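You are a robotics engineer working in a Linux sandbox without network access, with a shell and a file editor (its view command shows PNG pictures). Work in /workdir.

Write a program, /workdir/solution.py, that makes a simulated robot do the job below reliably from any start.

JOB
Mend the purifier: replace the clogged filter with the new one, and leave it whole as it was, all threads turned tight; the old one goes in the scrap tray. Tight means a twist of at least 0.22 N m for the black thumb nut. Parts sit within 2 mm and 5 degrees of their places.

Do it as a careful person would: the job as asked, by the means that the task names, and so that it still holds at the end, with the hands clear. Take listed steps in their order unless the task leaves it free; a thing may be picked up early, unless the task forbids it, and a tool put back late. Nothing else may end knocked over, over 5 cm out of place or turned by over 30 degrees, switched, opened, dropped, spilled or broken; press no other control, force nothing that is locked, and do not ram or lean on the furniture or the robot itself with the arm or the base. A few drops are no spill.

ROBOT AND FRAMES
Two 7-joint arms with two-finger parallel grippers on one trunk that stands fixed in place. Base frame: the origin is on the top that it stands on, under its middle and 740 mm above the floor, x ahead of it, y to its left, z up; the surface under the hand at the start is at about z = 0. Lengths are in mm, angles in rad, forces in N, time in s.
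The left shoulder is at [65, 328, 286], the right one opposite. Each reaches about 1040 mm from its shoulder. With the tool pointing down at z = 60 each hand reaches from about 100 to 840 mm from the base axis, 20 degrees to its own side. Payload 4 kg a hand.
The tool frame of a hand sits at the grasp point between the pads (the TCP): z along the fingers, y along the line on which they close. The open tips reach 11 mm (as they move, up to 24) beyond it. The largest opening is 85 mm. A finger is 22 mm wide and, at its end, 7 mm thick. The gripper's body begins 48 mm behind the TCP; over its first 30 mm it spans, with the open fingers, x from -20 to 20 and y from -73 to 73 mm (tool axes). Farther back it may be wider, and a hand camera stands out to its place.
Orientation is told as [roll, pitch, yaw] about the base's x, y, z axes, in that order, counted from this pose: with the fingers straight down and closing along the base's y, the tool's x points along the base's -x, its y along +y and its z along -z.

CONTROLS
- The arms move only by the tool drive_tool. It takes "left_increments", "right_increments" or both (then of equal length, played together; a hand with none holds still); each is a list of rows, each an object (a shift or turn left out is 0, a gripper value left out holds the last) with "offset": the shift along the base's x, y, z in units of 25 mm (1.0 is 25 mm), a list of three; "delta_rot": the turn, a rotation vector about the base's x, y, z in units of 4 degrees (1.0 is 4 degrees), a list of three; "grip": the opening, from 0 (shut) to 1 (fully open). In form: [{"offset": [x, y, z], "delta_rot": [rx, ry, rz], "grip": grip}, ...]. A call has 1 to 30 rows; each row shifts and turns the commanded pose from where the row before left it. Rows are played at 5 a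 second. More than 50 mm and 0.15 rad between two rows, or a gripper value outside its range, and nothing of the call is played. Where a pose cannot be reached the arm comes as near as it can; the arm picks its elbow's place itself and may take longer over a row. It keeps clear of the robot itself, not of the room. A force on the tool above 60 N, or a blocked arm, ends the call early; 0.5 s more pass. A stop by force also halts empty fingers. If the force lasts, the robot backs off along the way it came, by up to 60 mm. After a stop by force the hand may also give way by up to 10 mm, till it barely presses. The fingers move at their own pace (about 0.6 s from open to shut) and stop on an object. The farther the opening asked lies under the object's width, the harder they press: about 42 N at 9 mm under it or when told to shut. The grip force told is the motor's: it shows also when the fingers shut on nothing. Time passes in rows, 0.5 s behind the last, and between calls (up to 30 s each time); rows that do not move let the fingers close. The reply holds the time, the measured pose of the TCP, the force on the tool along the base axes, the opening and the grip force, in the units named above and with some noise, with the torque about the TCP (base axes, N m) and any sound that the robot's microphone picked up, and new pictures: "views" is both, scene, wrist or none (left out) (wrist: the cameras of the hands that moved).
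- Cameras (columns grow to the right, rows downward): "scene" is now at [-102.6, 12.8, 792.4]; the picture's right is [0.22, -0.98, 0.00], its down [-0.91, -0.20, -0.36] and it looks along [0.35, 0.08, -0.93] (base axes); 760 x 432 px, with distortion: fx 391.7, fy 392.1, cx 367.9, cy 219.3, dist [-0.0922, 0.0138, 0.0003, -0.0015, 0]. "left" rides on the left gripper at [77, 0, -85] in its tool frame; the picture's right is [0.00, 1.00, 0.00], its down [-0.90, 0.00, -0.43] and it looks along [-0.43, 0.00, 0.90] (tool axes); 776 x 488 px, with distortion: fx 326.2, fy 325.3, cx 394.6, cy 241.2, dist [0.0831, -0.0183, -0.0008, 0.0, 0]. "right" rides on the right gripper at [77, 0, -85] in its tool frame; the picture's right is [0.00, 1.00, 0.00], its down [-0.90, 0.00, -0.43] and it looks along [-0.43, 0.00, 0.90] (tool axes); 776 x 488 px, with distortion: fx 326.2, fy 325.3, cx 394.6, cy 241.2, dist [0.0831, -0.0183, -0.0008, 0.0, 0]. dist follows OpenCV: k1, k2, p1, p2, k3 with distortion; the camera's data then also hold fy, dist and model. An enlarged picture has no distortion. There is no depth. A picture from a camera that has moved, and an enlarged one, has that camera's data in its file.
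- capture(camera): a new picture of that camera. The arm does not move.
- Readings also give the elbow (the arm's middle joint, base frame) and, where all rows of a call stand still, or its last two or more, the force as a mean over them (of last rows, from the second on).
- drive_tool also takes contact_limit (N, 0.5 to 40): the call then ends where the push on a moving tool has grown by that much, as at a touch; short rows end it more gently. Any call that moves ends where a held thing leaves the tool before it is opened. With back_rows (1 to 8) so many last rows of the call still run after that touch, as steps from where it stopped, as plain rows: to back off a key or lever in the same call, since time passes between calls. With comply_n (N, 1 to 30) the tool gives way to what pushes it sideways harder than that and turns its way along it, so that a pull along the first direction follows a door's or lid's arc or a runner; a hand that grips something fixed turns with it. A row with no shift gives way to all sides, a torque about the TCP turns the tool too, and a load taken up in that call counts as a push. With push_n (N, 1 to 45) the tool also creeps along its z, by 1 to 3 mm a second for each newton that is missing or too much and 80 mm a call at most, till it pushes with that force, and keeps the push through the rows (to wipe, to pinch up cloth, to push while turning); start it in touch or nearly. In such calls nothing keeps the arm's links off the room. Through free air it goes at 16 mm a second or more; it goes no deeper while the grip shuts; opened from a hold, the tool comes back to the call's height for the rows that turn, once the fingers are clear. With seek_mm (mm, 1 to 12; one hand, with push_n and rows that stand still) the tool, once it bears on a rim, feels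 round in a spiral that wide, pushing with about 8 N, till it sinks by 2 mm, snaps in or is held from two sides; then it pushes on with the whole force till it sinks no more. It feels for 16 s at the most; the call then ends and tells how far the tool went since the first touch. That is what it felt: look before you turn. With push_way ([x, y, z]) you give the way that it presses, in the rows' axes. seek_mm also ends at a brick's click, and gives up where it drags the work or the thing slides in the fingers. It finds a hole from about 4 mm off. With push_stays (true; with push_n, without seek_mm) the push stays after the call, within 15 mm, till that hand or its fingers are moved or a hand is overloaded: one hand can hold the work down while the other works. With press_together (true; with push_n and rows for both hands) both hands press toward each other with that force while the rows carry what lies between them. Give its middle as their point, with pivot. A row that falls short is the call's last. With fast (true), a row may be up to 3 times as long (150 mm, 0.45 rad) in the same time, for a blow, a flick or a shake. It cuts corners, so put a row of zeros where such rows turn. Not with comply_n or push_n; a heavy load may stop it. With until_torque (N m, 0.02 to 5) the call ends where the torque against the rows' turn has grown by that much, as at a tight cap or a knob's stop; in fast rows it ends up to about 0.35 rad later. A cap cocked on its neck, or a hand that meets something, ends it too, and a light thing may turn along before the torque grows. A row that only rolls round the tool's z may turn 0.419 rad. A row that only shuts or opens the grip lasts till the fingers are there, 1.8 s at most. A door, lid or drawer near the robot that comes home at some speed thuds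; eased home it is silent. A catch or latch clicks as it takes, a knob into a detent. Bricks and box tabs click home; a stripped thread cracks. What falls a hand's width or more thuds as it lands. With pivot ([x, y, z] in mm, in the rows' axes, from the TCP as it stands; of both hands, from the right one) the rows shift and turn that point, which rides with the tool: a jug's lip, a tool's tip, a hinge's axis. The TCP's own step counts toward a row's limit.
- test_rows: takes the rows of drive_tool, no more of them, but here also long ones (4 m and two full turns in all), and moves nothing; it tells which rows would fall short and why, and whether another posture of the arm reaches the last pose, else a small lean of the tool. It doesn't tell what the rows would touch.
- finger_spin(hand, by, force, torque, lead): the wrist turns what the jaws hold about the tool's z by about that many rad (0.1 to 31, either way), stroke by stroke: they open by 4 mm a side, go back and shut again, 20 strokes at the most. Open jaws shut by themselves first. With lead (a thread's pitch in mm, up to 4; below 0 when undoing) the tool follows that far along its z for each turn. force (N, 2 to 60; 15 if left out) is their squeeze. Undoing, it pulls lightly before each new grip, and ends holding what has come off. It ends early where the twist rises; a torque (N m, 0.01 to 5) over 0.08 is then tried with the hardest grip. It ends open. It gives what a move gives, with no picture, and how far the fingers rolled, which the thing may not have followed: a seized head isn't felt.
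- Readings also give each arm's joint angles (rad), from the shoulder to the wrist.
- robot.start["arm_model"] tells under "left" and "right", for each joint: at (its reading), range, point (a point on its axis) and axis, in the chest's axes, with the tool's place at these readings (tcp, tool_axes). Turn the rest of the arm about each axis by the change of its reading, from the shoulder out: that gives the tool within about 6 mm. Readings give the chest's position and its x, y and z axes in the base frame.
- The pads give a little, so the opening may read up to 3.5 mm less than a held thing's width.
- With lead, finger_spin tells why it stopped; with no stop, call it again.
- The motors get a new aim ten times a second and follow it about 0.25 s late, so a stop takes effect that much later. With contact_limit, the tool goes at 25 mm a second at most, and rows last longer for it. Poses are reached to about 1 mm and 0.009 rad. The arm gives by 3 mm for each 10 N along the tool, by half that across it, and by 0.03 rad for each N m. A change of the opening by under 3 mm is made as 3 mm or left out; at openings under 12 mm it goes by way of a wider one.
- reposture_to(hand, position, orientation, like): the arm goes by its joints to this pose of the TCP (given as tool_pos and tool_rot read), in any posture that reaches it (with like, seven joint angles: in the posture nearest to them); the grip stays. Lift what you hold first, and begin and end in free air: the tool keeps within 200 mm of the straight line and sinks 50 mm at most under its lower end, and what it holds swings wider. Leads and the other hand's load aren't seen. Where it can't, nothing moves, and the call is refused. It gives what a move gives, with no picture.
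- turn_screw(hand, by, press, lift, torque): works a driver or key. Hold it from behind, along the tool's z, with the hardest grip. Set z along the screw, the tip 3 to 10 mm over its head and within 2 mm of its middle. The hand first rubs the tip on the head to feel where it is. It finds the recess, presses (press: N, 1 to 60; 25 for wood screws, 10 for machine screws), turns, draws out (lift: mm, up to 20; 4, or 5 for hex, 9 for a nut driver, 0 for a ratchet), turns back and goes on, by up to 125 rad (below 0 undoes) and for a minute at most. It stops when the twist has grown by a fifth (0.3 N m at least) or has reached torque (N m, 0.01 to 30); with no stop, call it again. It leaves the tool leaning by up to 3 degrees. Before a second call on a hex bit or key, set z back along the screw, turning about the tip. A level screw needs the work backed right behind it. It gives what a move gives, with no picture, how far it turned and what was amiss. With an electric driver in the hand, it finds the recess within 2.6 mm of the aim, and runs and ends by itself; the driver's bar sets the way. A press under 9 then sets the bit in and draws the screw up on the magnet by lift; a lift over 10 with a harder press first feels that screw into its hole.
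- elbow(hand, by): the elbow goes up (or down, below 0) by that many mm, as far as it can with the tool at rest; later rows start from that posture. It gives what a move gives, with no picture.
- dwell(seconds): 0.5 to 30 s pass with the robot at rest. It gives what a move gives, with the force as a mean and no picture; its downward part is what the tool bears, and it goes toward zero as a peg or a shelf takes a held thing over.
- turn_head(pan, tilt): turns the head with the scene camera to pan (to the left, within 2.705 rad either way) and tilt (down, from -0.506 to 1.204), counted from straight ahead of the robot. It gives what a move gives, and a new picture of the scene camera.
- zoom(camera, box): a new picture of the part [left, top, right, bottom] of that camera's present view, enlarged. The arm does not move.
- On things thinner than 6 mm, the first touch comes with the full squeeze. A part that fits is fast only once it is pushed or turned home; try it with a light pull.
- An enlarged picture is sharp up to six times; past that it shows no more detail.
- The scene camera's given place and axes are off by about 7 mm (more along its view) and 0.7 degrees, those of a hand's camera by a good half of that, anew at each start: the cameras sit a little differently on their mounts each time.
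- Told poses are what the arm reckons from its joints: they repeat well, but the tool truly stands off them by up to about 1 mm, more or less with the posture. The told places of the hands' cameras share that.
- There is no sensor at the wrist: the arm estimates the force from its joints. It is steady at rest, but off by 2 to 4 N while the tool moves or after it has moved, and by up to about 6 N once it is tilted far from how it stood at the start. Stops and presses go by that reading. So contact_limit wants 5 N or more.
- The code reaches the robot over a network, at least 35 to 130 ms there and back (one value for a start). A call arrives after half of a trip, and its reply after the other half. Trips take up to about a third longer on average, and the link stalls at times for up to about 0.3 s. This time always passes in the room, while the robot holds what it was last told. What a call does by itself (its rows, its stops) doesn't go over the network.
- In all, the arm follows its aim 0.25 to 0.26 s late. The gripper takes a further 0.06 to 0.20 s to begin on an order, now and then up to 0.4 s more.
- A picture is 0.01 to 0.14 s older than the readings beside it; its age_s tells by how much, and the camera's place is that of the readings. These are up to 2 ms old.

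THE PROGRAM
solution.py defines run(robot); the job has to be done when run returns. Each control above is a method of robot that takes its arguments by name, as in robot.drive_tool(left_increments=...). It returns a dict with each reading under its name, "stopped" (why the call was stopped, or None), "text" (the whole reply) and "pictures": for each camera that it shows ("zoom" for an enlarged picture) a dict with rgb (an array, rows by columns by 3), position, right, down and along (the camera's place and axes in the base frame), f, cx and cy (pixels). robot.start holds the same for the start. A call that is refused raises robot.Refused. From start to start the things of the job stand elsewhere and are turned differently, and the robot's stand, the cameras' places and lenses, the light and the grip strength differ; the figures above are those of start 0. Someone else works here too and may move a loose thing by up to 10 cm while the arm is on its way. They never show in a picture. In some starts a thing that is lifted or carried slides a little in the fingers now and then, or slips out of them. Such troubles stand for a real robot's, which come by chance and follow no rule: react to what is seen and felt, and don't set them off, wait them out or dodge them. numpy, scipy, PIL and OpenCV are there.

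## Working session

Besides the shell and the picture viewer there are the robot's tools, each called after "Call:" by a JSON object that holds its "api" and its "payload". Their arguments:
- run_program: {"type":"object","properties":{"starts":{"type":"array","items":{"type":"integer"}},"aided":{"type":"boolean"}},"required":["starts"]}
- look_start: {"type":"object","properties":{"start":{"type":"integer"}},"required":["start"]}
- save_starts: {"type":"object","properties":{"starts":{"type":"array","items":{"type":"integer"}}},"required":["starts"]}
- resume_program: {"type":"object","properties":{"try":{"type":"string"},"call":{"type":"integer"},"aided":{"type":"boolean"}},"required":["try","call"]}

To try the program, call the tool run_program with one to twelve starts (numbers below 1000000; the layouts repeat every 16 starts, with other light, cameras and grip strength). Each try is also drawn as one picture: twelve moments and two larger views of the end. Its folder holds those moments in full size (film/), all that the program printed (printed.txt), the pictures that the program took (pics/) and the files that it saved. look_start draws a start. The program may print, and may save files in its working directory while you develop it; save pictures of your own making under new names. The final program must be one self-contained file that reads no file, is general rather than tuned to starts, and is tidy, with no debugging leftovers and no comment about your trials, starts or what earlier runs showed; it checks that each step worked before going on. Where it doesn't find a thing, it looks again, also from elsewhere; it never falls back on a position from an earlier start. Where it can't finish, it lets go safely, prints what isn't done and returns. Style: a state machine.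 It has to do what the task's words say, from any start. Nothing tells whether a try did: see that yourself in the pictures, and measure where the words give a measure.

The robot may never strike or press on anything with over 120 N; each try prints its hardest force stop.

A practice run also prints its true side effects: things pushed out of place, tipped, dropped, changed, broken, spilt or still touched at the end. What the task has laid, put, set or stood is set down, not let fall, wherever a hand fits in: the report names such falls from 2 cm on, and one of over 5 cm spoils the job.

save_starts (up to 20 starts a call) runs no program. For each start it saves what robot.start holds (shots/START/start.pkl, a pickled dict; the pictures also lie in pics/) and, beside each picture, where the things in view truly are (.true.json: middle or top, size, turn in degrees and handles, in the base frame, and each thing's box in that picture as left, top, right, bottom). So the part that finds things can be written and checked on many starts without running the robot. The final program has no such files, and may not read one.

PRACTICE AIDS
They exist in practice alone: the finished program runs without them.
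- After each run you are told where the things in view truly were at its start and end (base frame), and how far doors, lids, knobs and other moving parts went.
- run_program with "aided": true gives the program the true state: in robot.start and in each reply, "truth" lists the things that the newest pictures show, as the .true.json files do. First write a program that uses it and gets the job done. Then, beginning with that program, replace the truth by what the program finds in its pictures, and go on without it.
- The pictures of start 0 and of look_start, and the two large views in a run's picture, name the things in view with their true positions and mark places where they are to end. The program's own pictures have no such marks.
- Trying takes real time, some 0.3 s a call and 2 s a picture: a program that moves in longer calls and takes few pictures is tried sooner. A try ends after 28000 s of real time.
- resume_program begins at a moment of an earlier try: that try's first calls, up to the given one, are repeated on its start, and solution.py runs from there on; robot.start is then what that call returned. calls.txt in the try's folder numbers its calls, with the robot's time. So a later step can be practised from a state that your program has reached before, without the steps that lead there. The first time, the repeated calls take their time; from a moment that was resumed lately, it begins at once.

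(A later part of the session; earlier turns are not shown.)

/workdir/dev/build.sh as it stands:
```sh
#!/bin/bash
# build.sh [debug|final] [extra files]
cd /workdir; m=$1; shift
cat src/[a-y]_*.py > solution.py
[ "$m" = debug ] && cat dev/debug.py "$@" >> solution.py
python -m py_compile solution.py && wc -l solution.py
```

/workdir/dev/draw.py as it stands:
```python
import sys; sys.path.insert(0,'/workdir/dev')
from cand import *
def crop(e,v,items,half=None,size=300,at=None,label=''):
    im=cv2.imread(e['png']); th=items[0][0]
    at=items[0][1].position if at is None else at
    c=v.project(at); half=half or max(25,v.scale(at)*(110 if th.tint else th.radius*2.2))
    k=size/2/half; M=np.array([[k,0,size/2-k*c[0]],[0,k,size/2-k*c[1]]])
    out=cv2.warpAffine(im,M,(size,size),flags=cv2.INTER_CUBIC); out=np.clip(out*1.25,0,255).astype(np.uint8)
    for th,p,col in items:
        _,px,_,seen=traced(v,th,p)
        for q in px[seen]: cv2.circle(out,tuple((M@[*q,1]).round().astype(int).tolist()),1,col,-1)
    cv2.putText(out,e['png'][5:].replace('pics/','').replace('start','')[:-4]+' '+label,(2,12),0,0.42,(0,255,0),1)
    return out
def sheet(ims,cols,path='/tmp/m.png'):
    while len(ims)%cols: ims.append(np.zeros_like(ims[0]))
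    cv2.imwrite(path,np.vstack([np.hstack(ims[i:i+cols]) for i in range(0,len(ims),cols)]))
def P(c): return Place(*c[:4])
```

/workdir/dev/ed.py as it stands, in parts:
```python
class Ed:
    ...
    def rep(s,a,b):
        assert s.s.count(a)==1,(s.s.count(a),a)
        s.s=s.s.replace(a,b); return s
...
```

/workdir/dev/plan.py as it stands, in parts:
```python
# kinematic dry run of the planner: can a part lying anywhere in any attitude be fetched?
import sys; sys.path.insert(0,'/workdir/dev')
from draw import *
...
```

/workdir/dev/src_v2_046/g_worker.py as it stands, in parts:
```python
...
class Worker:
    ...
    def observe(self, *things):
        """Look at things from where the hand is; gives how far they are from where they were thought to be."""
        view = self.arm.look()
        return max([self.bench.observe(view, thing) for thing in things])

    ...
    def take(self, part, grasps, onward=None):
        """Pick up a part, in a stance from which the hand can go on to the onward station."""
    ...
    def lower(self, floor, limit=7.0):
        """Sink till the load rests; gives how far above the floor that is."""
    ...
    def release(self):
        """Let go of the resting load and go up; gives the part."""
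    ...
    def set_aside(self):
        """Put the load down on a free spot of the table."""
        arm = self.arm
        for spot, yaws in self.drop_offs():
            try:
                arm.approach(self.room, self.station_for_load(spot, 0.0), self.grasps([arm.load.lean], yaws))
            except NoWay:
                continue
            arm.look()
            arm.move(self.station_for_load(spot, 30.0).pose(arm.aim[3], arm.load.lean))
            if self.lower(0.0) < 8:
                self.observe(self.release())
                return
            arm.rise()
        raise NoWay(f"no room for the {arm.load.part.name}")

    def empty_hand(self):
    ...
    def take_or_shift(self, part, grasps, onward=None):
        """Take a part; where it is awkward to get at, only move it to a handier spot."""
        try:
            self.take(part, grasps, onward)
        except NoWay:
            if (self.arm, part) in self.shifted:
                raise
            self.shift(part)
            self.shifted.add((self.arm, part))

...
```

```bash
cd /workdir; cp -r src dev/src_v3_048; python - <<'EOF'
import sys; sys.path.insert(0,'/workdir/dev')
from ed import Ed
with Ed('src/g_worker.py') as e:
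    e.rep('''            if self.lower(0.0) < 8:
                self.observe(self.release())
                return
''','''            if self.lower(0.0) < 8:
                part = self.release()
                if abs(arm.aim[4]) < 0.45:      # a hand that leans farther does not see the spot
                    self.observe(part)
                return
''')
    e.rep('''            self.take(part, grasps, onward)
        except NoWay:
            if (self.arm, part) in self.shifted:''','''            self.take(part, grasps, onward)
            self.shifted.discard((self.arm, part))
        except NoWay:
            if (self.arm, part) in self.shifted:''')
EOF
cat src/c_vision.py
```

```text
# ---------------------------------------------------------------- seeing

FAINT_EDGE = 0.005      # change per pixel of the root of the brightness
POSE_DOUBT = 0.5        # by how much two views of a thing may disagree
LEAST_SUPPORT = 0.5     # share of a thing's outline that has to lie on edges of the picture


class View:
    """A picture, scaled so that the grey table is about 1, with the place of its camera."""

    def __init__(self, picture, mount=None):
        rgb = np.asarray(picture["rgb"], np.float32)
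        some = rgb[::4, ::4].reshape(-1, 3)
        top = some.max(1)
        grey = some[(top > 45) & (some.min(1) > 0.72 * top)]
        self.rgb = rgb / (np.median(grey, 0) if len(grey) > 200 else np.float32(120))
        self.hidden = np.zeros(rgb.shape[:2], np.uint8)
        self.burnt_out = cv2.erode((rgb.min(-1) > 235).astype(np.float32), np.ones((5, 5)))
        self.told_origin = np.asarray(picture["position"], float)
        self.told_axes = np.column_stack([picture[k] for k in ("right", "down", "along")])
        self.focal = np.array([picture["f"], picture.get("fy", picture["f"])])
        self.centre = np.array([picture["cx"], picture["cy"]])
        self.dist = np.asarray(picture.get("dist", np.zeros(5)), float)
        self.grains = {}
        self.height_doubt = 8.0 if mount is None else 0.4
        self.remount(np.zeros(6) if mount is None else mount)

    def remount(self, mount):
        """Correct the camera's told place by a shift and a turn in its own axes."""
        self.origin = self.told_origin + self.told_axes @ mount[:3]
        self.axes = self.told_axes @ Rotation.from_rotvec(mount[3:]).as_matrix()

    def project(self, points):
        """Pixels of points; those out of the lens's field land outside the picture."""
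        local = (points - self.origin) @ self.axes
        depth = np.maximum(local[..., 2], 1e-6)
        x, y = np.clip(local[..., 0] / depth, -1.6, 1.6), np.clip(local[..., 1] / depth, -1.2, 1.2)
        k1, k2, p1, p2, k3 = self.dist
        r2 = x * x + y * y
        gain = 1 + r2 * (k1 + r2 * (k2 + r2 * k3))
        u = x * gain + 2 * p1 * x * y + p2 * (r2 + 2 * x * x)
        v = y * gain + 2 * p2 * x * y + p1 * (r2 + 2 * y * y)
        return np.where(local[..., 2:] > 1.0, np.stack([u, v], -1) * self.focal + self.centre, -1000.0)

    def scale(self, point):
        """Pixels per millimetre at a point."""
        return self.focal[0] / length(point - self.origin)

    def hide(self, points):
        """Leave out of account what lies behind the convex body with these corners."""
        cv2.fillConvexPoly(self.hidden, cv2.convexHull(self.project(points).astype(np.int32)), 1)

    def hide_part(self, part, place, margin=3.0):
        ends = [(part.radius + margin) * circle(16) + end * (part.height / 2 + margin) * UP for end in (-1, 1)]
        self.hide(place.position + np.vstack(ends) @ place.axes.T)

    def colour(self, pixels):
        """The middling colour at a two-dimensional array of pixels."""
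        colours, visible = self.sample(pixels)
        return np.median(colours[visible | ~visible.any()], 0)

    def sample(self, pixels, image=None):
        """Colours at a two-dimensional array of pixels, and which of them are in plain sight."""
        pixels = pixels.astype(np.float32)
        image = self.rgb if image is None else image
        values = cv2.remap(image, pixels, None, cv2.INTER_LINEAR, borderMode=cv2.BORDER_REPLICATE)
        return values, cv2.remap(self.hidden, pixels, None, cv2.INTER_NEAREST, borderValue=1) == 0

    def agreement(self, pixels, across, blur):
        """From -1 to 1: whether clear edges near the pixels lie square to the directions `across`."""
        if blur not in self.grains:
            soft = cv2.GaussianBlur(np.sqrt(self.rgb), (0, 0), 0.8)
            down, right = np.gradient(soft, axis=(0, 1))
            products = np.dstack([(a * b).mean(-1) for a, b in ((right, right), (down, down), (right, down))])
            xx, yy, xy = np.moveaxis(cv2.GaussianBlur(products, (0, 0), blur), -1, 0)
            self.grains[blur] = np.dstack([xx - yy, 2 * xy]) / (xx + yy + FAINT_EDGE ** 2)[..., None]
        grain, visible = self.sample(pixels, self.grains[blur])
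        x, y = across.T
        return grain[..., 0] * (x * x - y * y) + grain[..., 1] * 2 * x * y, visible


def traced(view, thing, place):
    """A thing's outline: its points, their pixels, the directions out across it there, and which show."""
    points, directions, seen = thing.outline(place, view.origin)
    pixels = view.project(points)
    along = view.project(points + 0.3 * directions) - pixels
    along /= length(along)[:, None] + 1e-9
    return points, pixels, np.stack([-along[:, 1], along[:, 0]], 1), seen


def correlate(image, kernel):
    return cv2.filter2D(image.astype(np.float32), -1, kernel.astype(np.float32),
                        borderType=cv2.BORDER_CONSTANT)


def peaks(score, least, most, apart):
    """Indices of the highest scores that lie so many cells apart."""
    score = score.copy()
    for _ in range(most):
        row, column = np.unravel_index(score.argmax(), score.shape)
        if score[row, column] > least:
            yield row, column
        score[max(row - apart, 0):row + apart, max(column - apart, 0):column + apart] = least


def guess_slab(view, slab, centre, reach):
    """Rough places at which the picture shows a patch of the slab's colour and shape."""
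    step = 3.0
    grid = level_grid(centre * FLAT, reach + 100, step)
    likeness = 1.0
    for height in {slab.rim, slab.rim - slab.wall[0]}:
        colours, visible = view.sample(view.project(grid + height * UP))
        brightest = colours.max(-1)
        tinted = np.clip((colours @ slab.tint / (brightest + 0.1) - 0.08) / 0.2, 0, 1)
        likeness = np.minimum(likeness, np.where(visible & (brightest > 0.15), tinted - 0.35, 0.0))
    window = level_grid(np.zeros(3), 115, step)
    yaws = np.arange(0, math.pi / (2 if slab.half[0] == slab.half[1] else 1), math.radians(6))
    scores = []
    for yaw in yaws:
        distance = slab.distance(Place(np.zeros(3), yaw), window)
        inside = (distance < 0) & (length(window) >= 1.15 * slab.tower[0][0])
        margin = (distance > 0) & (distance < 14)
        scores.append(correlate(likeness, inside / inside.sum() - margin / margin.sum()))
    best, which = np.max(scores, 0), np.argmax(scores, 0)
    return [Place(grid[index], yaws[which[index]]) for index in peaks(best, 0.2, 8, 14)]


def guess_part(view, part, centre, reach, attitudes, floor):
    """Rough places at which the picture shows the part's edges and colour.

    `attitudes` are the pairs of yaw and tilt to try; `floor` gives the height of what lies under points.
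    """
    step, tile = 2.0, min(reach, 40.0)
    for middle in level_grid(centre * FLAT, reach - tile, 2 * tile).reshape(-1, 3):
        grid = level_grid(middle, tile, step)
        grid[..., 2] = floor(grid)
        if view.scale(middle) < 0.35 or not view.sample(view.project(grid + part.height * UP))[1].any():
            continue
        blur = max(1.0, round(step * view.scale(middle)) / 2)
        guesses = []
        for yaw, tilt in attitudes:
            place = part.resting(middle, floor(middle), yaw, tilt)
            points, _, across, seen = traced(view, part, place)
            middles = grid + part.rise(tilt) * UP
            pixels = view.project(middles.reshape(-1, 1, 3) + (points - place.position)[seen][::2])
            agreement, visible = view.agreement(pixels, across[seen][::2], blur)
            score = (agreement * visible).sum(1) / np.maximum(visible.sum(1), 0.6 * visible.shape[1])
            score = score.reshape(grid.shape[:2])
            guesses += [Place(middles[index], yaw, tilt, score[index]) for index in peaks(score, 0.25, 3, 3)]
        guesses.sort(key=lambda guess: -guess.support)
        likely = (guess for guess in guesses if has_colour_of(view, part, guess))
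        yield from itertools.islice(likely, min(2 + len(attitudes) // 2, 14))


def warmth(colour):
    return (colour[..., 0] - colour[..., 2]) / (colour.max(-1) + 0.1)


def has_colour_of(view, part, place):
    """Whether the colours at a place are the part's own, not those of a print or of another part."""
    rim = cv2.convexHull(traced(view, part, place)[1].astype(np.float32))[:, 0]
    middle = rim.mean(0)
    body = view.colour(middle + np.multiply.outer([0.55, 0.7, 0.8], rim - middle))
    around = middle + np.multiply.outer([1.3, 1.6], rim - middle)
    if part.underside(place) < 15 and np.mean(warmth(view.sample(around)[0]) < -0.25) > 0.7:
        return False
    around = view.colour(around)
    return (part.warmth[0] < warmth(body) < part.warmth[1]
            and part.shade[0] * around.mean() < body.mean() < part.shade[1] * around.mean())


def right_way_round(view, part, place):
    """False for a nut that is taken to be upright but shows its brass boss, or the other way round."""
    if part is not NUT or place.lying:
        return True
    boss, knob = (view.colour(view.project(place.position + height * UP + radius * circle(24)[None]))
                  for radius, height in ((6.8, 9.0), (13.5, 6.0)))
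    glare = boss.min() > 0.7
    return glare or (warmth(boss) - warmth(knob) > 0.18) != place.upright


def match_edges(view, thing, place, reach):
    """For each point of the outline, the picture's edge within `reach` pixels across it.

    Gives the edges' pixels, the directions across them, which were found and which were in sight.
    """
    _, pixels, across, seen = traced(view, thing, place)
    along = across[:, ::-1] * [1, -1]
    steps = np.arange(-reach - 2, reach + 2.1, 0.5)
    lines = pixels[:, None] + across[:, None] * steps[:, None]
    samples = [view.sample(lines + along[:, None] * side) for side in (-1.5, 0.0, 1.5)]
    colours, visible = np.mean([s[0] for s in samples], 0), samples[1][1]
    if thing.tint:
        slope, faintest = -ndimage.gaussian_filter1d(colours @ thing.tint, 1.6, axis=1, order=1), 0.015
    else:
        change = ndimage.gaussian_filter1d(np.sqrt(colours), 1.6, axis=1, order=1)
        slope, faintest = np.sqrt((change ** 2).mean(-1)), 0.003
    before, here, after = slope[:, 3:-5], slope[:, 4:-4], slope[:, 5:-3]
    merit = np.where((here > before) & (here >= after), here, 0.0) * np.exp(-(steps[4:-4] / reach) ** 2)
    rows, best = np.arange(len(pixels)), merit.argmax(1)
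    before, here, after = before[rows, best], here[rows, best], after[rows, best]
    between = np.clip(0.5 * (before - after) / np.minimum(before - 2 * here + after, -1e-9), -1, 1)
    edges = pixels + across * (steps[best + 4] + 0.5 * between)[:, None]
    seen &= visible[:, len(steps) // 2 - 4:len(steps) // 2 + 5].all(1)
    found = seen & (merit[rows, best] > 0) & (here > faintest)
    found &= view.agreement(edges[None], across, 1.0)[0][0] > 0.3
    return edges, across, found, seen


def edge_misses(view, thing, place, matched):
    """How many pixels each point of the outline lies off its matched edge."""
    edges, across, found, _ = matched
    return np.sum((view.project(thing.outline(place, view.origin)[0]) - edges) * across, 1) * found


def softened(misses, softness):
    """Misses in which those far over `softness` count for little."""
    misses = np.concatenate(misses) / softness
    return np.sign(misses) * np.sqrt(np.log1p(misses ** 2)) * softness


def support(view, thing, place, reach, slack):
    """The share of the outline that lies on edges of the picture, in the direction in which that is least."""
    _, across, found, seen = matched = match_edges(view, thing, place, reach)
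    close = found & (np.abs(edge_misses(view, thing, place, matched)) < slack)
    burnt_out = view.sample(traced(view, thing, place)[1][None], view.burnt_out)[0][0]
    expected = np.maximum(close, seen * (1 - 0.7 * burnt_out))
    weights = (across @ circle(16)[:8, :2].T) ** 2
    return np.min(close @ weights / np.maximum(expected @ weights, 8.0))


def fit(views, thing, start, doubt):
    """The place near `start` at which the thing's outline lies best on the pictures' edges.

    `doubt` tells how far x, y, z, yaw and tilt may be off.
    """
    def place(state):
        return Place(state[:3], *state[3:])

    def residuals(state):
        misses = [edge_misses(view, thing, place(state), found) for view, found in zip(views, matched)]
        return np.append(softened(misses, max(0.5, reach / 4)) / (2 * slack), (state - origin) / doubt)

    state = origin = np.append(start.position, [start.yaw, start.tilt])
    slack = max(1.0, (thing.roughness + POSE_DOUBT * (len(views) > 1)) * views[0].scale(start.position))
    for reach in np.array([12.0, 6.0, 4.0, 2.5][0 if thing.tint else 1:]) + 2 * (slack - 1):
        matched = [match_edges(view, thing, place(state), reach) for view in views]
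        state = least_squares(residuals, state, x_scale=doubt, max_nfev=10).x
    return Place(state[:3], *state[3:], min(support(view, thing, place(state), reach, slack) for view in views))


def find(view, thing, centre, reach, attitudes=None, floor=None):
    """The places near the centre at which the picture shows a thing, the likeliest first."""
    if thing.tint:
        guesses = guess_slab(view, thing, centre, reach)
    else:
        guesses = guess_part(view, thing, centre, reach, attitudes, floor)
    places = []
    for guess in guesses:
        yaw_doubt = 0.3 if thing.tint or guess.tipped else 1e-3
        place = fit([view], thing, guess, [8.0, 8.0, view.height_doubt, yaw_doubt, 1e-3])
        sight = place.position - view.origin
        place.position = view.origin + sight * (guess.position - view.origin)[2] / sight[2]
        place.tilt = guess.tilt
        if place.support >= LEAST_SUPPORT and (thing.tint or right_way_round(view, thing, place)):
            places.append(place)
    return sorted(places, key=lambda place: length(place.position - centre) / 2000 - place.support)


def triangulate(views, part, centre, attitudes, floor):
    """The places near the centre that all views bear out, with the part's height and tilt left free."""
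    doubt = [8.0, 8.0, 8.0, 0.5, 0.2]
    for view in views:
        for guess in guess_part(view, part, centre, 40.0, attitudes, floor):
            place = fit([view], part, guess, doubt)
            if place.support > LEAST_SUPPORT / 2:
                place = fit(views, part, place, doubt)
            if place.support >= LEAST_SUPPORT and all(right_way_round(each, part, place) for each in views):
                yield place


def changes(before, after, points, size):
    """How much two views differ round each point of a grid, over a patch of about so many cells."""
    logs = [np.log(view.sample(view.project(points), cv2.GaussianBlur(view.rgb, (0, 0), 0.8))[0] + 0.1)
            for view in (before, after)]
    difference = logs[1] - logs[0]
    difference -= cv2.GaussianBlur(difference.clip(-0.05, 0.05), (0, 0), 3 * size)
    return cv2.GaussianBlur(np.abs(difference).max(-1), (0, 0), size / 2)


def calibrate(views, places):
    """A hand camera's mount error and the housing's place, from views of it from several sides.

    Also gives the worst view's typical miss in pixels.
    """
    matched = [match_edges(view, HOUSING, place, 2.5) for view, place in zip(views, places)]
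    state = np.concatenate([np.zeros(6), places[0].position[:2], [places[0].yaw]])
    scale = np.array([6.0, 6.0, 6.0, 0.012, 0.012, 0.012, 5.0, 5.0, 0.05])

    def housing(state):
        return Place(np.append(state[6:8], 0.0), state[8])

    def misses(state):
        for view in views:
            view.remount(state[:6])
        return [edge_misses(view, HOUSING, housing(state), found) for view, found in zip(views, matched)]

    for softness in (5.0, 1.0, 0.4):
        state = least_squares(lambda s: np.append(softened(misses(s), softness), s[:6] / scale[:6]), state,
                              x_scale=scale, max_nfev=30).x
    return state[:6], housing(state), max(np.percentile(np.abs(miss), 70) for miss in misses(state))
```

```bash
cd /workdir; awk 'length>115' src/*.py; dev/build.sh final; python -m pyflakes solution.py 2>&1 | head; grep -n "open(\|pickle\|truth\|imwrite" solution.py; md5sum solution.py; cp solution.py dev/solution_049.py
```

```text
1855 solution.py
python3.13: No module named pyflakes
e2eb6fd6ad7a9261cc49ef549fdafe46  solution.py
```

Call:
{"api": "run_program", "payload": {"starts": [508,525,542,559,576,593,610,627,644,661,678,695]}}

```text
start 508: the program ran to its end; ended at 691 s after 222 calls; force stops 0; side effects: none; picture: runs/049_start508/film.png
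truly, at the start (base frame, mm): blue purifier housing middle [170.0, 53.0, 51.0], turned -43.0 degrees; new filter middle [170.0, 216.0, 20.0], turned 176.0 degrees; steel filter guard middle [170.0, 53.0, 62.0], turned -43.0 degrees; black thumb nut middle [170.0, 53.0, 99.0], turned -43.0 degrees; scrap top [126.0, -172.0, 4.0], turned -112.0 degrees; leaflet middle [372.0, -61.0, 133.0], turned -90.0 degrees; small white push button middle [303.0, 480.0, 18.0], turned -90.0 degrees; yellow push button middle [228.0, 445.0, 18.0], turned -90.0 degrees; leaflet middle [466.0, 720.0, 133.0], turned -90.0 degrees
truly, at the end (base frame, mm): blue purifier housing middle [171.0, 52.0, 51.0], turned -44.0 degrees; steel filter guard middle [171.0, 52.0, 62.0], turned -44.0 degrees; black thumb nut middle [171.0, 52.0, 99.0], turned -66.0 degrees; clogged filter middle [125.0, -173.0, 24.0], turned -44.0 degrees; scrap top [126.0, -172.0, 4.0], turned -112.0 degrees; leaflet middle [372.0, -61.0, 133.0], turned -90.0 degrees; scrap tray middle [126.0, -172.0, 18.0], turned -112.0 degrees
The thumb nut took a twist of about 0.47 N m.
The purifier is mended.

start 525: the program ran to its end; ended at 691 s after 236 calls; force stops 0; side effects: none; picture: runs/049_start525/film.png
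truly, at the start (base frame, mm): blue purifier housing middle [159.0, -130.0, 51.0], turned 100.0 degrees; new filter middle [6.0, -201.0, 20.0], turned -140.0 degrees; steel filter guard middle [159.0, -130.0, 62.0], turned 100.0 degrees; black thumb nut middle [159.0, -130.0, 99.0], turned 100.0 degrees; clogged filter middle [159.0, -130.0, 54.0], turned 100.0 degrees; scrap top [93.0, 137.0, 4.0], turned 87.0 degrees
truly, at the end (base frame, mm): blue purifier housing middle [158.0, -131.0, 51.0], turned 100.0 degrees; new filter middle [158.0, -131.0, 54.0], turned -140.0 degrees; steel filter guard middle [159.0, -131.0, 62.0], turned 100.0 degrees; black thumb nut middle [158.0, -131.0, 99.0], turned 57.0 degrees; clogged filter middle [95.0, 136.0, 24.0], turned 100.0 degrees; scrap top [93.0, 137.0, 4.0], turned 87.0 degrees; scrap tray middle [93.0, 137.0, 18.0], turned 87.0 degrees; leaflet middle [-182.0, -189.0, 133.0], turned 82.0 degrees
The thumb nut took a twist of about 0.47 N m.
The purifier is mended.

start 542: the program ran to its end; ended at 736 s after 266 calls; force stops 0; side effects: none; picture: runs/049_start542/film.png
truly, at the start (base frame, mm): blue purifier housing middle [77.0, -160.0, 51.0], turned 90.0 degrees; new filter middle [160.0, -322.0, 20.0], turned -120.0 degrees; steel filter guard middle [77.0, -160.0, 62.0], turned 90.0 degrees; black thumb nut middle [77.0, -160.0, 99.0], turned 90.0 degrees; scrap top [166.0, 52.0, 4.0], turned 122.0 degrees
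truly, at the end (base frame, mm): blue purifier housing middle [79.0, -161.0, 51.0], turned 91.0 degrees; new filter middle [79.0, -162.0, 54.0], turned -120.0 degrees; steel filter guard middle [79.0, -162.0, 62.0], turned 90.0 degrees; black thumb nut middle [79.0, -161.0, 99.0], turned 34.0 degrees; clogged filter middle [167.0, 52.0, 24.0], turned 90.0 degrees; scrap top [166.0, 52.0, 4.0], turned 122.0 degrees; scrap tray middle [166.0, 52.0, 18.0], turned 122.0 degrees; leaflet middle [-210.0, -56.0, 133.0], turned 88.0 degrees; yellow push button middle [22.0, -495.0, 18.0], turned 90.0 degrees
Setback while trying to turn the thumb nut tight: the thumb nut is not in sight
The thumb nut took a twist of about 0.47 N m.
The purifier is mended.

start 559: the program ran to its end; ended at 1040 s after 287 calls; force stops 0; side effects: none; picture: runs/049_start559/film.png
truly, at the start (base frame, mm): blue purifier housing middle [72.0, 187.0, 51.0], turned -111.0 degrees; new filter middle [228.0, 146.0, 20.0], turned -20.0 degrees; steel filter guard middle [72.0, 187.0, 62.0], turned -111.0 degrees; black thumb nut middle [72.0, 187.0, 99.0], turned -111.0 degrees; scrap top [137.0, -24.0, 4.0], turned 82.0 degrees; leaflet middle [461.0, 107.0, 133.0], turned -110.0 degrees; small white push button middle [303.0, 480.0, 18.0], turned -90.0 degrees; leaflet middle [467.0, 720.0, 133.0], turned -90.0 degrees; yellow push button middle [228.0, 445.0, 18.0], turned -90.0 degrees; blue push button middle [228.0, 515.0, 18.0], turned -90.0 degrees; scrap tray middle [137.0, -24.0, 18.0], turned 82.0 degrees
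truly, at the end (base frame, mm): blue purifier housing middle [74.0, 189.0, 51.0], turned -112.0 degrees; steel filter guard middle [73.0, 190.0, 62.0], turned -112.0 degrees; black thumb nut middle [74.0, 189.0, 99.0], turned -149.0 degrees; clogged filter middle [137.0, -24.0, 24.0], turned -141.0 degrees; scrap top [137.0, -24.0, 4.0], turned 82.0 degrees; scrap tray middle [137.0, -24.0, 18.0], turned 82.0 degrees; red push button middle [68.0, 445.0, 18.0], turned -90.0 degrees; blue push button middle [148.0, 445.0, 18.0], turned -90.0 degrees; yellow push button middle [228.0, 445.0, 18.0], turned -90.0 degrees; yellow push button middle [68.0, 515.0, 18.0], turned -90.0 degrees; red push button middle [148.0, 515.0, 18.0], turned -90.0 degrees; leaflet middle [461.0, 107.0, 133.0], turned -110.0 degrees; blue push button middle [228.0, 515.0, 18.0], turned -90.0 degrees; small white push button middle [303.0, 480.0, 18.0], turned -90.0 degrees
Setback while trying to put the new filter on: the new filter has moved
The thumb nut took a twist of about 0.48 N m.
The purifier is mended.

start 576: the program ran to its end; ended at 705 s after 243 calls; force stops 0; side effects: none; picture: runs/049_start576/film.png
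truly, at the start (base frame, mm): blue purifier housing middle [230.0, 61.0, 51.0], turned -73.0 degrees; new filter middle [209.0, 206.0, 20.0], turned 58.0 degrees; steel filter guard middle [230.0, 61.0, 62.0], turned -73.0 degrees; black thumb nut middle [230.0, 61.0, 99.0], turned -73.0 degrees; clogged filter middle [230.0, 61.0, 54.0], turned -73.0 degrees; scrap top [225.0, -160.0, 4.0], turned -54.0 degrees; leaflet middle [462.0, -80.0, 133.0], turned -82.0 degrees; small white push button middle [303.0, 480.0, 18.0], turned -90.0 degrees; scrap tray middle [225.0, -160.0, 18.0], turned -54.0 degrees; yellow push button middle [228.0, 445.0, 18.0], turned -90.0 degrees
truly, at the end (base frame, mm): blue purifier housing middle [230.0, 64.0, 51.0], turned -78.0 degrees; new filter middle [229.0, 64.0, 54.0], turned 50.0 degrees; steel filter guard middle [230.0, 64.0, 62.0], turned -78.0 degrees; black thumb nut middle [230.0, 64.0, 99.0], turned -110.0 degrees; clogged filter middle [225.0, -161.0, 24.0], turned -73.0 degrees; scrap top [226.0, -160.0, 4.0], turned -54.0 degrees; leaflet middle [462.0, -80.0, 133.0], turned -82.0 degrees; scrap tray middle [226.0, -160.0, 18.0], turned -54.0 degrees
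The thumb nut took a twist of about 0.51 N m.
The purifier is mended.

start 593: the program ran to its end; ended at 681 s after 234 calls; force stops 0; side effects: none; picture: runs/049_start593/film.png
truly, at the start (base frame, mm): blue purifier housing middle [182.0, 70.0, 51.0], turned -107.0 degrees; new filter middle [86.0, 211.0, 20.0], turned -39.0 degrees; steel filter guard middle [182.0, 70.0, 62.0], turned -107.0 degrees; black thumb nut middle [182.0, 70.0, 99.0], turned -107.0 degrees; scrap top [151.0, -155.0, 4.0], turned -107.0 degrees; leaflet middle [453.0, 84.0, 133.0], turned -74.0 degrees; small white push button middle [303.0, 530.0, 18.0], turned -90.0 degrees; scrap tray middle [151.0, -155.0, 18.0], turned -107.0 degrees; yellow push button middle [228.0, 495.0, 18.0], turned -90.0 degrees
truly, at the end (base frame, mm): blue purifier housing middle [183.0, 69.0, 51.0], turned -107.0 degrees; steel filter guard middle [183.0, 69.0, 62.0], turned -106.0 degrees; black thumb nut middle [183.0, 69.0, 99.0], turned 166.0 degrees; clogged filter middle [151.0, -155.0, 24.0], turned -122.0 degrees; scrap top [151.0, -155.0, 4.0], turned -107.0 degrees; leaflet middle [453.0, 84.0, 133.0], turned -74.0 degrees; scrap tray middle [151.0, -155.0, 18.0], turned -107.0 degrees
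The thumb nut took a twist of about 0.52 N m.
The purifier is mended.

start 610: the program ran to its end; ended at 1469 s after 742 calls; force stops 0; side effects: none; picture: runs/049_start610/film.png
truly, at the start (base frame, mm): blue purifier housing middle [184.0, 72.0, 51.0], turned -76.0 degrees; new filter middle [235.0, 265.0, 20.0], turned -33.0 degrees; steel filter guard middle [184.0, 72.0, 62.0], turned -76.0 degrees; black thumb nut middle [184.0, 72.0, 99.0], turned -76.0 degrees; clogged filter middle [184.0, 72.0, 54.0], turned -76.0 degrees; scrap top [152.0, -122.0, 4.0], turned -62.0 degrees; leaflet middle [467.0, 30.0, 133.0], turned -92.0 degrees; small white push button middle [303.0, 530.0, 18.0], turned -90.0 degrees; yellow push button middle [228.0, 495.0, 18.0], turned -90.0 degrees; scrap tray middle [152.0, -122.0, 18.0], turned -62.0 degrees
truly, at the end (base frame, mm): blue purifier housing middle [184.0, 73.0, 51.0], turned -77.0 degrees; new filter middle [185.0, 73.0, 54.0], turned -29.0 degrees; steel filter guard middle [184.0, 73.0, 62.0], turned -77.0 degrees; black thumb nut middle [184.0, 73.0, 99.0], turned 18.0 degrees; clogged filter middle [152.0, -122.0, 24.0], turned -62.0 degrees; scrap top [152.0, -122.0, 4.0], turned -62.0 degrees; scrap tray middle [152.0, -122.0, 18.0], turned -62.0 degrees; leaflet middle [470.0, 30.0, 133.0], turned -92.0 degrees
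Setback while trying to take the guard off: the filter guard has slipped out of the fingers
Setback while trying to put the new filter on: the new filter has moved
Setback while trying to put the guard back: the filter guard has slipped out of the fingers
Setback while trying to put the guard back: the filter guard is not in sight
Setback while trying to put the guard back: the filter guard is not in sight
Setback while trying to put the guard back: the filter guard has slipped out of the fingers
Setback while trying to put the guard back: the filter guard is not in sight
Setback while trying to put the guard back: the filter guard has slipped out of the fingers
The thumb nut took a twist of about 0.49 N m.
The purifier is mended.

start 627: the program ran to its end; ended at 735 s after 265 calls; force stops 0; side effects: none; picture: runs/049_start627/film.png
truly, at the start (base frame, mm): blue purifier housing middle [160.0, 16.0, 51.0], turned -97.0 degrees; new filter middle [59.0, 190.0, 20.0], turned 125.0 degrees; steel filter guard middle [160.0, 16.0, 62.0], turned -97.0 degrees; black thumb nut middle [160.0, 16.0, 99.0], turned -97.0 degrees; scrap top [203.0, -193.0, 4.0], turned -84.0 degrees; leaflet middle [413.0, 155.0, 133.0], turned -103.0 degrees; scrap tray middle [203.0, -193.0, 18.0], turned -84.0 degrees; small white push button middle [303.0, 480.0, 18.0], turned -90.0 degrees; yellow push button middle [228.0, 445.0, 18.0], turned -90.0 degrees
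truly, at the end (base frame, mm): blue purifier housing middle [161.0, 17.0, 51.0], turned -98.0 degrees; steel filter guard middle [160.0, 17.0, 62.0], turned -97.0 degrees; black thumb nut middle [161.0, 17.0, 99.0], turned -152.0 degrees; clogged filter middle [203.0, -191.0, 24.0], turned -98.0 degrees; scrap top [203.0, -193.0, 4.0], turned -84.0 degrees; scrap tray middle [203.0, -193.0, 18.0], turned -84.0 degrees; leaflet middle [413.0, 155.0, 133.0], turned -103.0 degrees
Setback while trying to put the new filter on: the new filter has moved
The thumb nut took a twist of about 0.49 N m.
The purifier is mended.

start 644: the program ran to its end; ended at 700 s after 234 calls; force stops 0; side effects: none; picture: runs/049_start644/film.png
truly, at the start (base frame, mm): blue purifier housing middle [226.0, 103.0, 51.0], turned -87.0 degrees; new filter middle [87.0, 199.0, 20.0], turned -90.0 degrees; steel filter guard middle [226.0, 103.0, 62.0], turned -87.0 degrees; black thumb nut middle [226.0, 103.0, 99.0], turned -87.0 degrees; clogged filter middle [226.0, 103.0, 54.0], turned -87.0 degrees; scrap top [181.0, -81.0, 4.0], turned -88.0 degrees; leaflet middle [460.0, 107.0, 133.0], turned -87.0 degrees; scrap tray middle [181.0, -81.0, 18.0], turned -88.0 degrees; small white push button middle [303.0, 480.0, 18.0], turned -90.0 degrees; leaflet middle [466.0, 720.0, 133.0], turned -90.0 degrees; yellow push button middle [228.0, 445.0, 18.0], turned -90.0 degrees
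truly, at the end (base frame, mm): blue purifier housing middle [230.0, 103.0, 51.0], turned -88.0 degrees; new filter middle [230.0, 103.0, 54.0], turned -91.0 degrees; steel filter guard middle [230.0, 103.0, 62.0], turned -87.0 degrees; black thumb nut middle [230.0, 103.0, 99.0], turned -149.0 degrees; clogged filter middle [182.0, -80.0, 24.0], turned -57.0 degrees; scrap top [181.0, -81.0, 4.0], turned -88.0 degrees; leaflet middle [460.0, 107.0, 133.0], turned -87.0 degrees; scrap tray middle [181.0, -81.0, 18.0], turned -88.0 degrees; yellow push button middle [228.0, 445.0, 18.0], turned -90.0 degrees
The thumb nut took a twist of about 0.49 N m.
The purifier is mended.

start 661: the program ran to its end; ended at 714 s after 248 calls; force stops 0; side effects: none; picture: runs/049_start661/film.png
truly, at the start (base frame, mm): blue purifier housing middle [252.0, 55.0, 51.0], turned -82.0 degrees; new filter middle [193.0, 205.0, 20.0], turned 17.0 degrees; steel filter guard middle [252.0, 55.0, 62.0], turned -82.0 degrees; black thumb nut middle [252.0, 55.0, 99.0], turned -82.0 degrees; clogged filter middle [252.0, 55.0, 54.0], turned -82.0 degrees; scrap top [68.0, -171.0, 4.0], turned -81.0 degrees; leaflet middle [440.0, 53.0, 133.0], turned -90.0 degrees; small white push button middle [303.0, 480.0, 18.0], turned -90.0 degrees; yellow push button middle [228.0, 445.0, 18.0], turned -90.0 degrees; leaflet middle [466.0, 720.0, 133.0], turned -90.0 degrees
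truly, at the end (base frame, mm): blue purifier housing middle [253.0, 55.0, 51.0], turned -82.0 degrees; new filter middle [253.0, 55.0, 54.0], turned 17.0 degrees; steel filter guard middle [253.0, 56.0, 62.0], turned -82.0 degrees; black thumb nut middle [253.0, 55.0, 99.0], turned 172.0 degrees; clogged filter middle [67.0, -172.0, 24.0], turned -124.0 degrees; scrap top [68.0, -171.0, 4.0], turned -81.0 degrees; leaflet middle [440.0, 53.0, 133.0], turned -90.0 degrees; scrap tray middle [68.0, -171.0, 18.0], turned -81.0 degrees
The thumb nut took a twist of about 0.46 N m.
The purifier is mended.

start 678: the program ran to its end; ended at 985 s after 472 calls; force stops 0; side effects: none; picture: runs/049_start678/film.png
truly, at the start (base frame, mm): blue purifier housing middle [206.0, 57.0, 51.0], turned -122.0 degrees; new filter middle [49.0, 184.0, 20.0], turned 122.0 degrees; steel filter guard middle [206.0, 57.0, 62.0], turned -122.0 degrees; black thumb nut middle [206.0, 57.0, 99.0], turned -122.0 degrees; clogged filter middle [206.0, 57.0, 54.0], turned -122.0 degrees; scrap top [82.0, -166.0, 4.0], turned -76.0 degrees; leaflet middle [444.0, 141.0, 133.0], turned -100.0 degrees; small white push button middle [303.0, 480.0, 18.0], turned -90.0 degrees; yellow push button middle [228.0, 445.0, 18.0], turned -90.0 degrees; leaflet middle [467.0, 720.0, 133.0], turned -90.0 degrees; blue push button middle [228.0, 515.0, 18.0], turned -90.0 degrees; scrap tray middle [82.0, -166.0, 18.0], turned -76.0 degrees
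truly, at the end (base frame, mm): blue purifier housing middle [207.0, 59.0, 51.0], turned -125.0 degrees; new filter middle [207.0, 59.0, 54.0], turned 124.0 degrees; steel filter guard middle [207.0, 59.0, 62.0], turned -125.0 degrees; black thumb nut middle [207.0, 59.0, 99.0], turned 13.0 degrees; clogged filter middle [80.0, -168.0, 24.0], turned 148.0 degrees; scrap top [82.0, -166.0, 4.0], turned -76.0 degrees; leaflet middle [444.0, 141.0, 133.0], turned -100.0 degrees; scrap tray middle [82.0, -166.0, 18.0], turned -76.0 degrees
Setback while trying to put the thumb nut back: the thumb nut has slipped out of the fingers
Setback while trying to put the thumb nut back: the thumb nut has slipped out of the fingers
Setback while trying to put the thumb nut back: no way for the right hand to [212.0, 174.0, 15.0]
The thumb nut took a twist of about 0.47 N m.
The purifier is mended.

start 695: the program ran to its end; ended at 695 s after 234 calls; force stops 0; side effects: none; picture: runs/049_start695/film.png
truly, at the start (base frame, mm): blue purifier housing middle [203.0, 77.0, 51.0], turned -117.0 degrees; new filter middle [70.0, 236.0, 20.0], turned 166.0 degrees; steel filter guard middle [203.0, 77.0, 62.0], turned -117.0 degrees; black thumb nut middle [203.0, 77.0, 99.0], turned -117.0 degrees; clogged filter middle [203.0, 77.0, 54.0], turned -117.0 degrees; scrap top [129.0, -114.0, 4.0], turned -95.0 degrees; leaflet middle [408.0, -4.0, 133.0], turned -90.0 degrees; small white push button middle [303.0, 480.0, 18.0], turned -90.0 degrees; yellow push button middle [228.0, 445.0, 18.0], turned -90.0 degrees; leaflet middle [467.0, 720.0, 133.0], turned -90.0 degrees; blue push button middle [228.0, 515.0, 18.0], turned -90.0 degrees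; scrap tray middle [129.0, -114.0, 18.0], turned -95.0 degrees
truly, at the end (base frame, mm): blue purifier housing middle [205.0, 77.0, 51.0], turned -119.0 degrees; new filter middle [205.0, 77.0, 54.0], turned 166.0 degrees; steel filter guard middle [205.0, 77.0, 62.0], turned -119.0 degrees; black thumb nut middle [205.0, 77.0, 99.0], turned -180.0 degrees; clogged filter middle [129.0, -114.0, 24.0], turned 108.0 degrees; scrap top [129.0, -114.0, 4.0], turned -95.0 degrees; leaflet middle [408.0, -4.0, 133.0], turned -90.0 degrees; scrap tray middle [129.0, -114.0, 18.0], turned -95.0 degrees; yellow push button middle [228.0, 445.0, 18.0], turned -90.0 degrees
The thumb nut took a twist of about 0.56 N m.
The purifier is mended.
```

View /workdir/runs/049_start610/film.png

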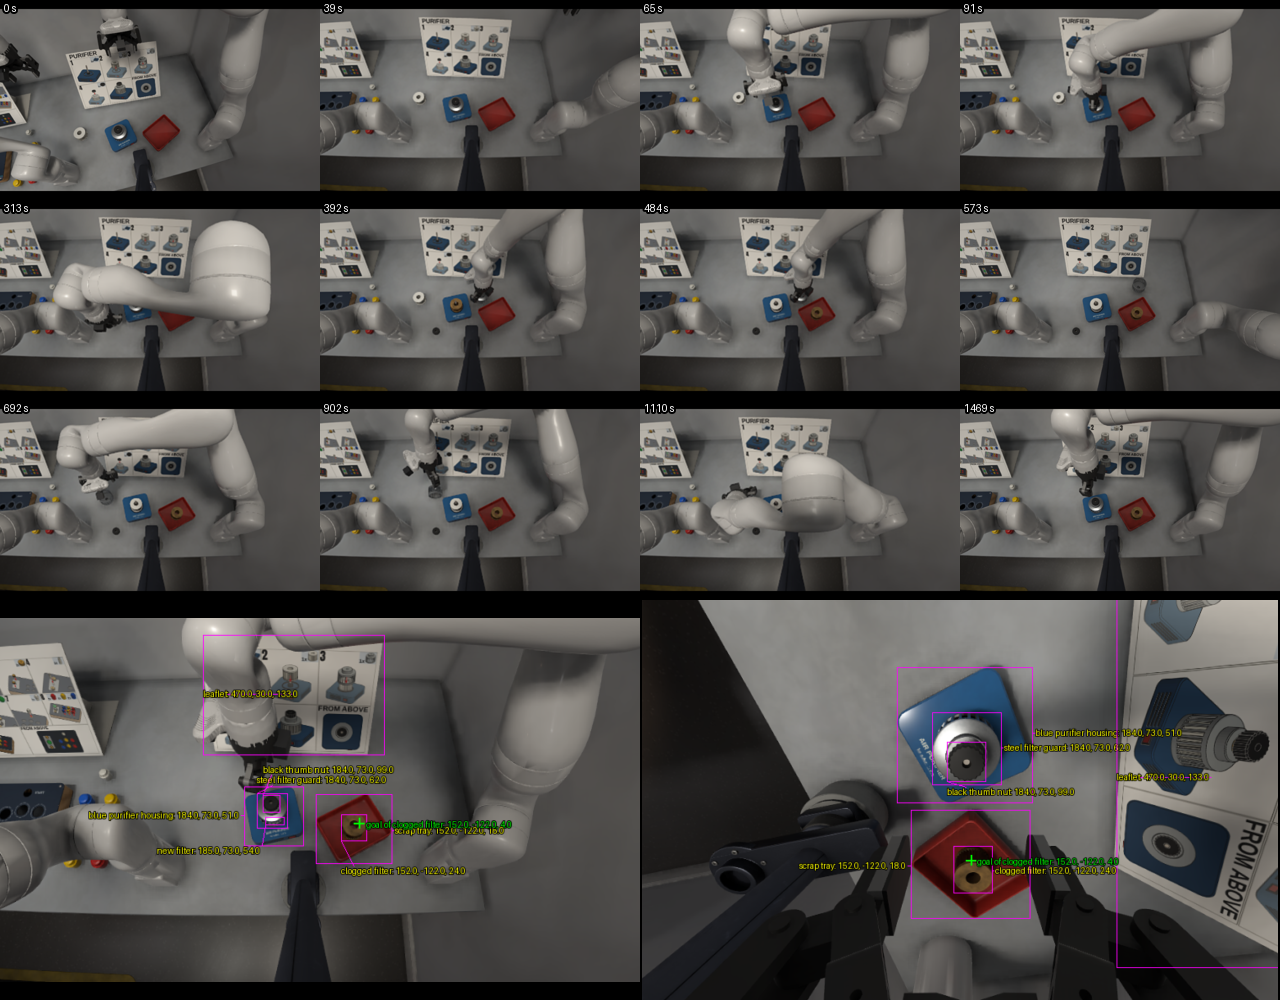

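```bash
cd /workdir; ls runs/049_start610 runs/049_start610/film; head -5 runs/049_start610/calls.txt; grep -n -i "left the tool\|thud\|stopped" runs/049_start610/calls.txt | cut -c1-260 | head -40
```

```text
runs/049_start610:
calls.txt
film
film.png
pics
printed.txt
solution.py

runs/049_start610/film:
00_0s.png
01_39s.png
02_65s.png
03_91s.png
04_313s.png
05_392s.png
06_484s.png
07_573s.png
08_692s.png
09_902s.png
10_1110s.png
11_1469s.png
1 1.2 s drive_tool
2 9.7 s reposture_to
3 11.7 s reposture_to
4 13.0 s drive_tool
5 13.8 s drive_tool
```

```bash
cd /workdir; tail -75 runs/049_start542/calls.txt | awk '{printf "%s:%s:%s  ", $1,$2,$4} END{print ""}'; ls runs/049_start542/pics | grep png | tail -12; cat dev/rerun.py | head -60
```

```text
192:453.6:drive_tool  193:456.2:drive_tool  194:457.0:drive_tool  195:457.7:drive_tool  196:512.5:finger_spin  197:513.4:drive_tool  198:514.2:drive_tool  199:514.9:drive_tool  200:574.1:finger_spin  201:574.9:drive_tool  202:638.6:finger_spin  203:639.4:drive_tool  204:651.4:finger_spin  205:652.6:drive_tool  206:654.8:elbow  207:654.9:capture  208:655.8:test_rows  209:658.2:drive_tool  210:660.5:drive_tool  211:662.6:drive_tool  212:662.7:capture  213:663.6:drive_tool  214:664.4:drive_tool  215:665.3:drive_tool  216:667.9:drive_tool  217:669.0:drive_tool  218:670.0:drive_tool  219:671.0:drive_tool  220:671.9:drive_tool  221:672.9:drive_tool  222:673.9:drive_tool  223:674.9:drive_tool  224:675.8:drive_tool  225:676.8:drive_tool  226:677.8:drive_tool  227:678.7:drive_tool  228:680.0:drive_tool  229:681.8:drive_tool  230:682.9:drive_tool  231:683.0:capture  232:683.6:capture  233:688.4:test_rows  234:690.4:drive_tool  235:691.6:elbow  236:693.6:drive_tool  237:694.8:elbow  238:696.7:drive_tool  239:696.8:capture  240:697.0:test_rows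  241:699.4:drive_tool  242:701.5:drive_tool  243:703.7:drive_tool  244:703.8:capture  245:710.1:test_rows  246:712.1:drive_tool  247:714.2:drive_tool  248:716.0:drive_tool  249:716.0:capture  250:717.2:drive_tool  251:718.0:drive_tool  252:720.5:drive_tool  253:722.2:drive_tool  254:723.2:drive_tool  255:724.2:drive_tool  256:725.1:drive_tool  257:726.1:drive_tool  258:727.1:drive_tool  259:728.0:drive_tool  260:729.0:drive_tool  261:730.3:drive_tool  262:731.7:drive_tool  263:732.5:drive_tool  264:733.7:drive_tool  265:733.7:capture  266:735.9:drive_tool  
195_left.png
202_left.png
207_left.png
213_left.png
233_left.png
238_left.png
258_left.png
259_left.png
266_left.png
271_left.png
277_left.png
293_left.png
import sys; sys.path.insert(0,'/workdir/dev')
from draw import *
def entry(run,n,thing=None):
    return [e for e in data.cases(run) if e['n']==n and (thing is None or e['thing'].startswith(thing))][0]
def vw(e):
    v=View(loadpic(e['png']),None if 'scene' in e['png'] else e['mount']); v.hidden=np.unpackbits(e['hidden'])[:v.hidden.size].reshape(v.hidden.shape).copy(); return v
def cols(view,part,place):
    rim = cv2.convexHull(traced(view, part, place)[1].astype(np.float32))[:, 0]; middle = rim.mean(0)
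    return view.colour(middle + np.multiply.outer([0.55, 0.7, 0.8], rim - middle)).round(2), view.colour(middle + np.multiply.outer([1.3, 1.6], rim - middle)).round(2)
```

View /workdir/runs/049_start678/film.png

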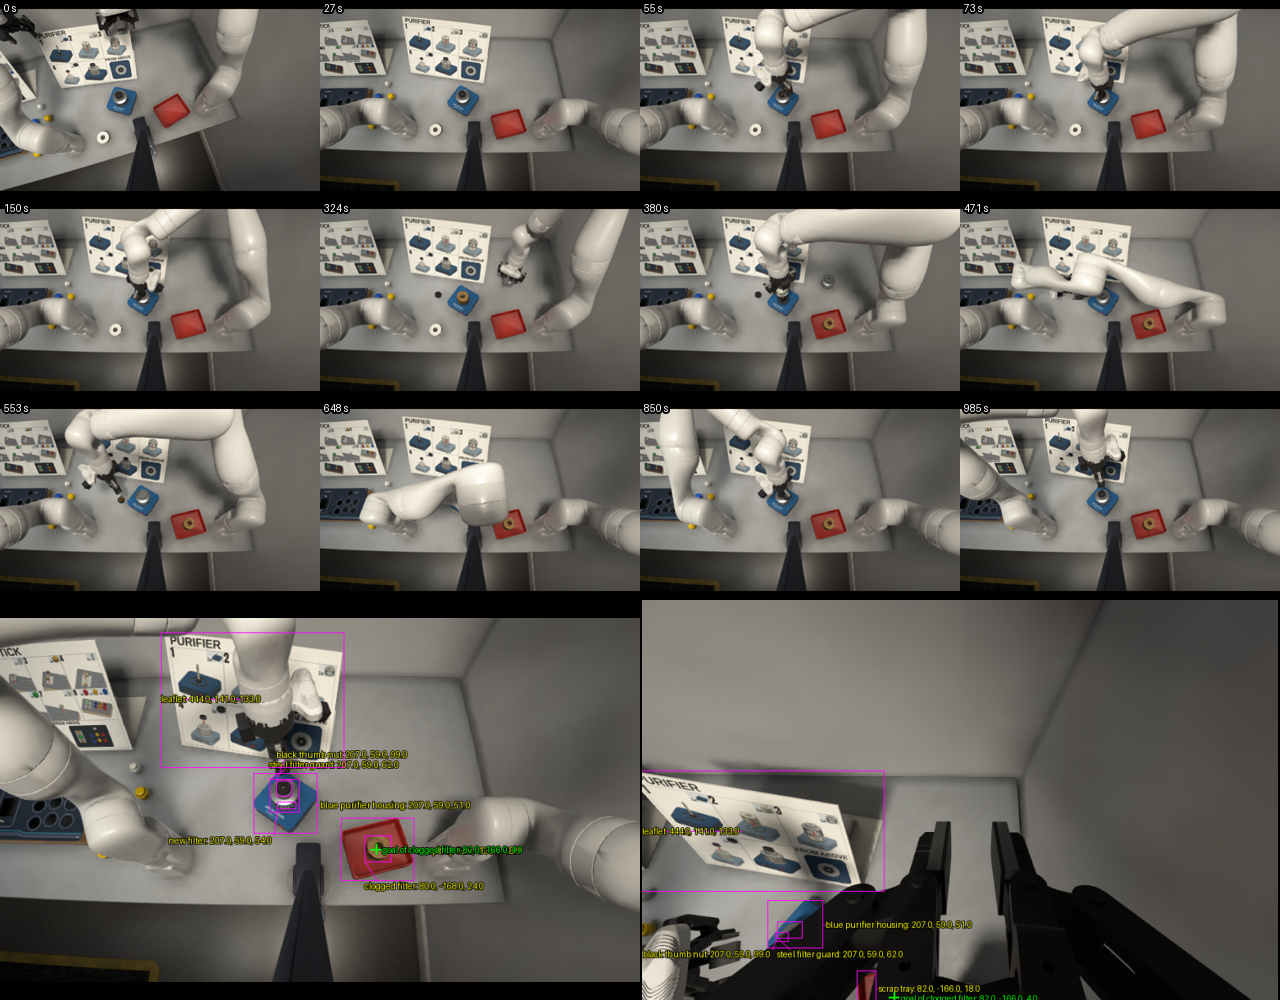

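```bash
cd /workdir; python - <<'EOF'
from PIL import Image
ims=[Image.open(f'runs/049_start542/pics/{n}_left.png') for n in (233,258,259,293)]
W,H=ims[0].size
m=Image.new('RGB',(2*W,2*H))
for i,im in enumerate(ims): m.paste(im,((i%2)*W,(i//2)*H))
m.save('/tmp/m.png')
EOF
```

```text
(no output)
```

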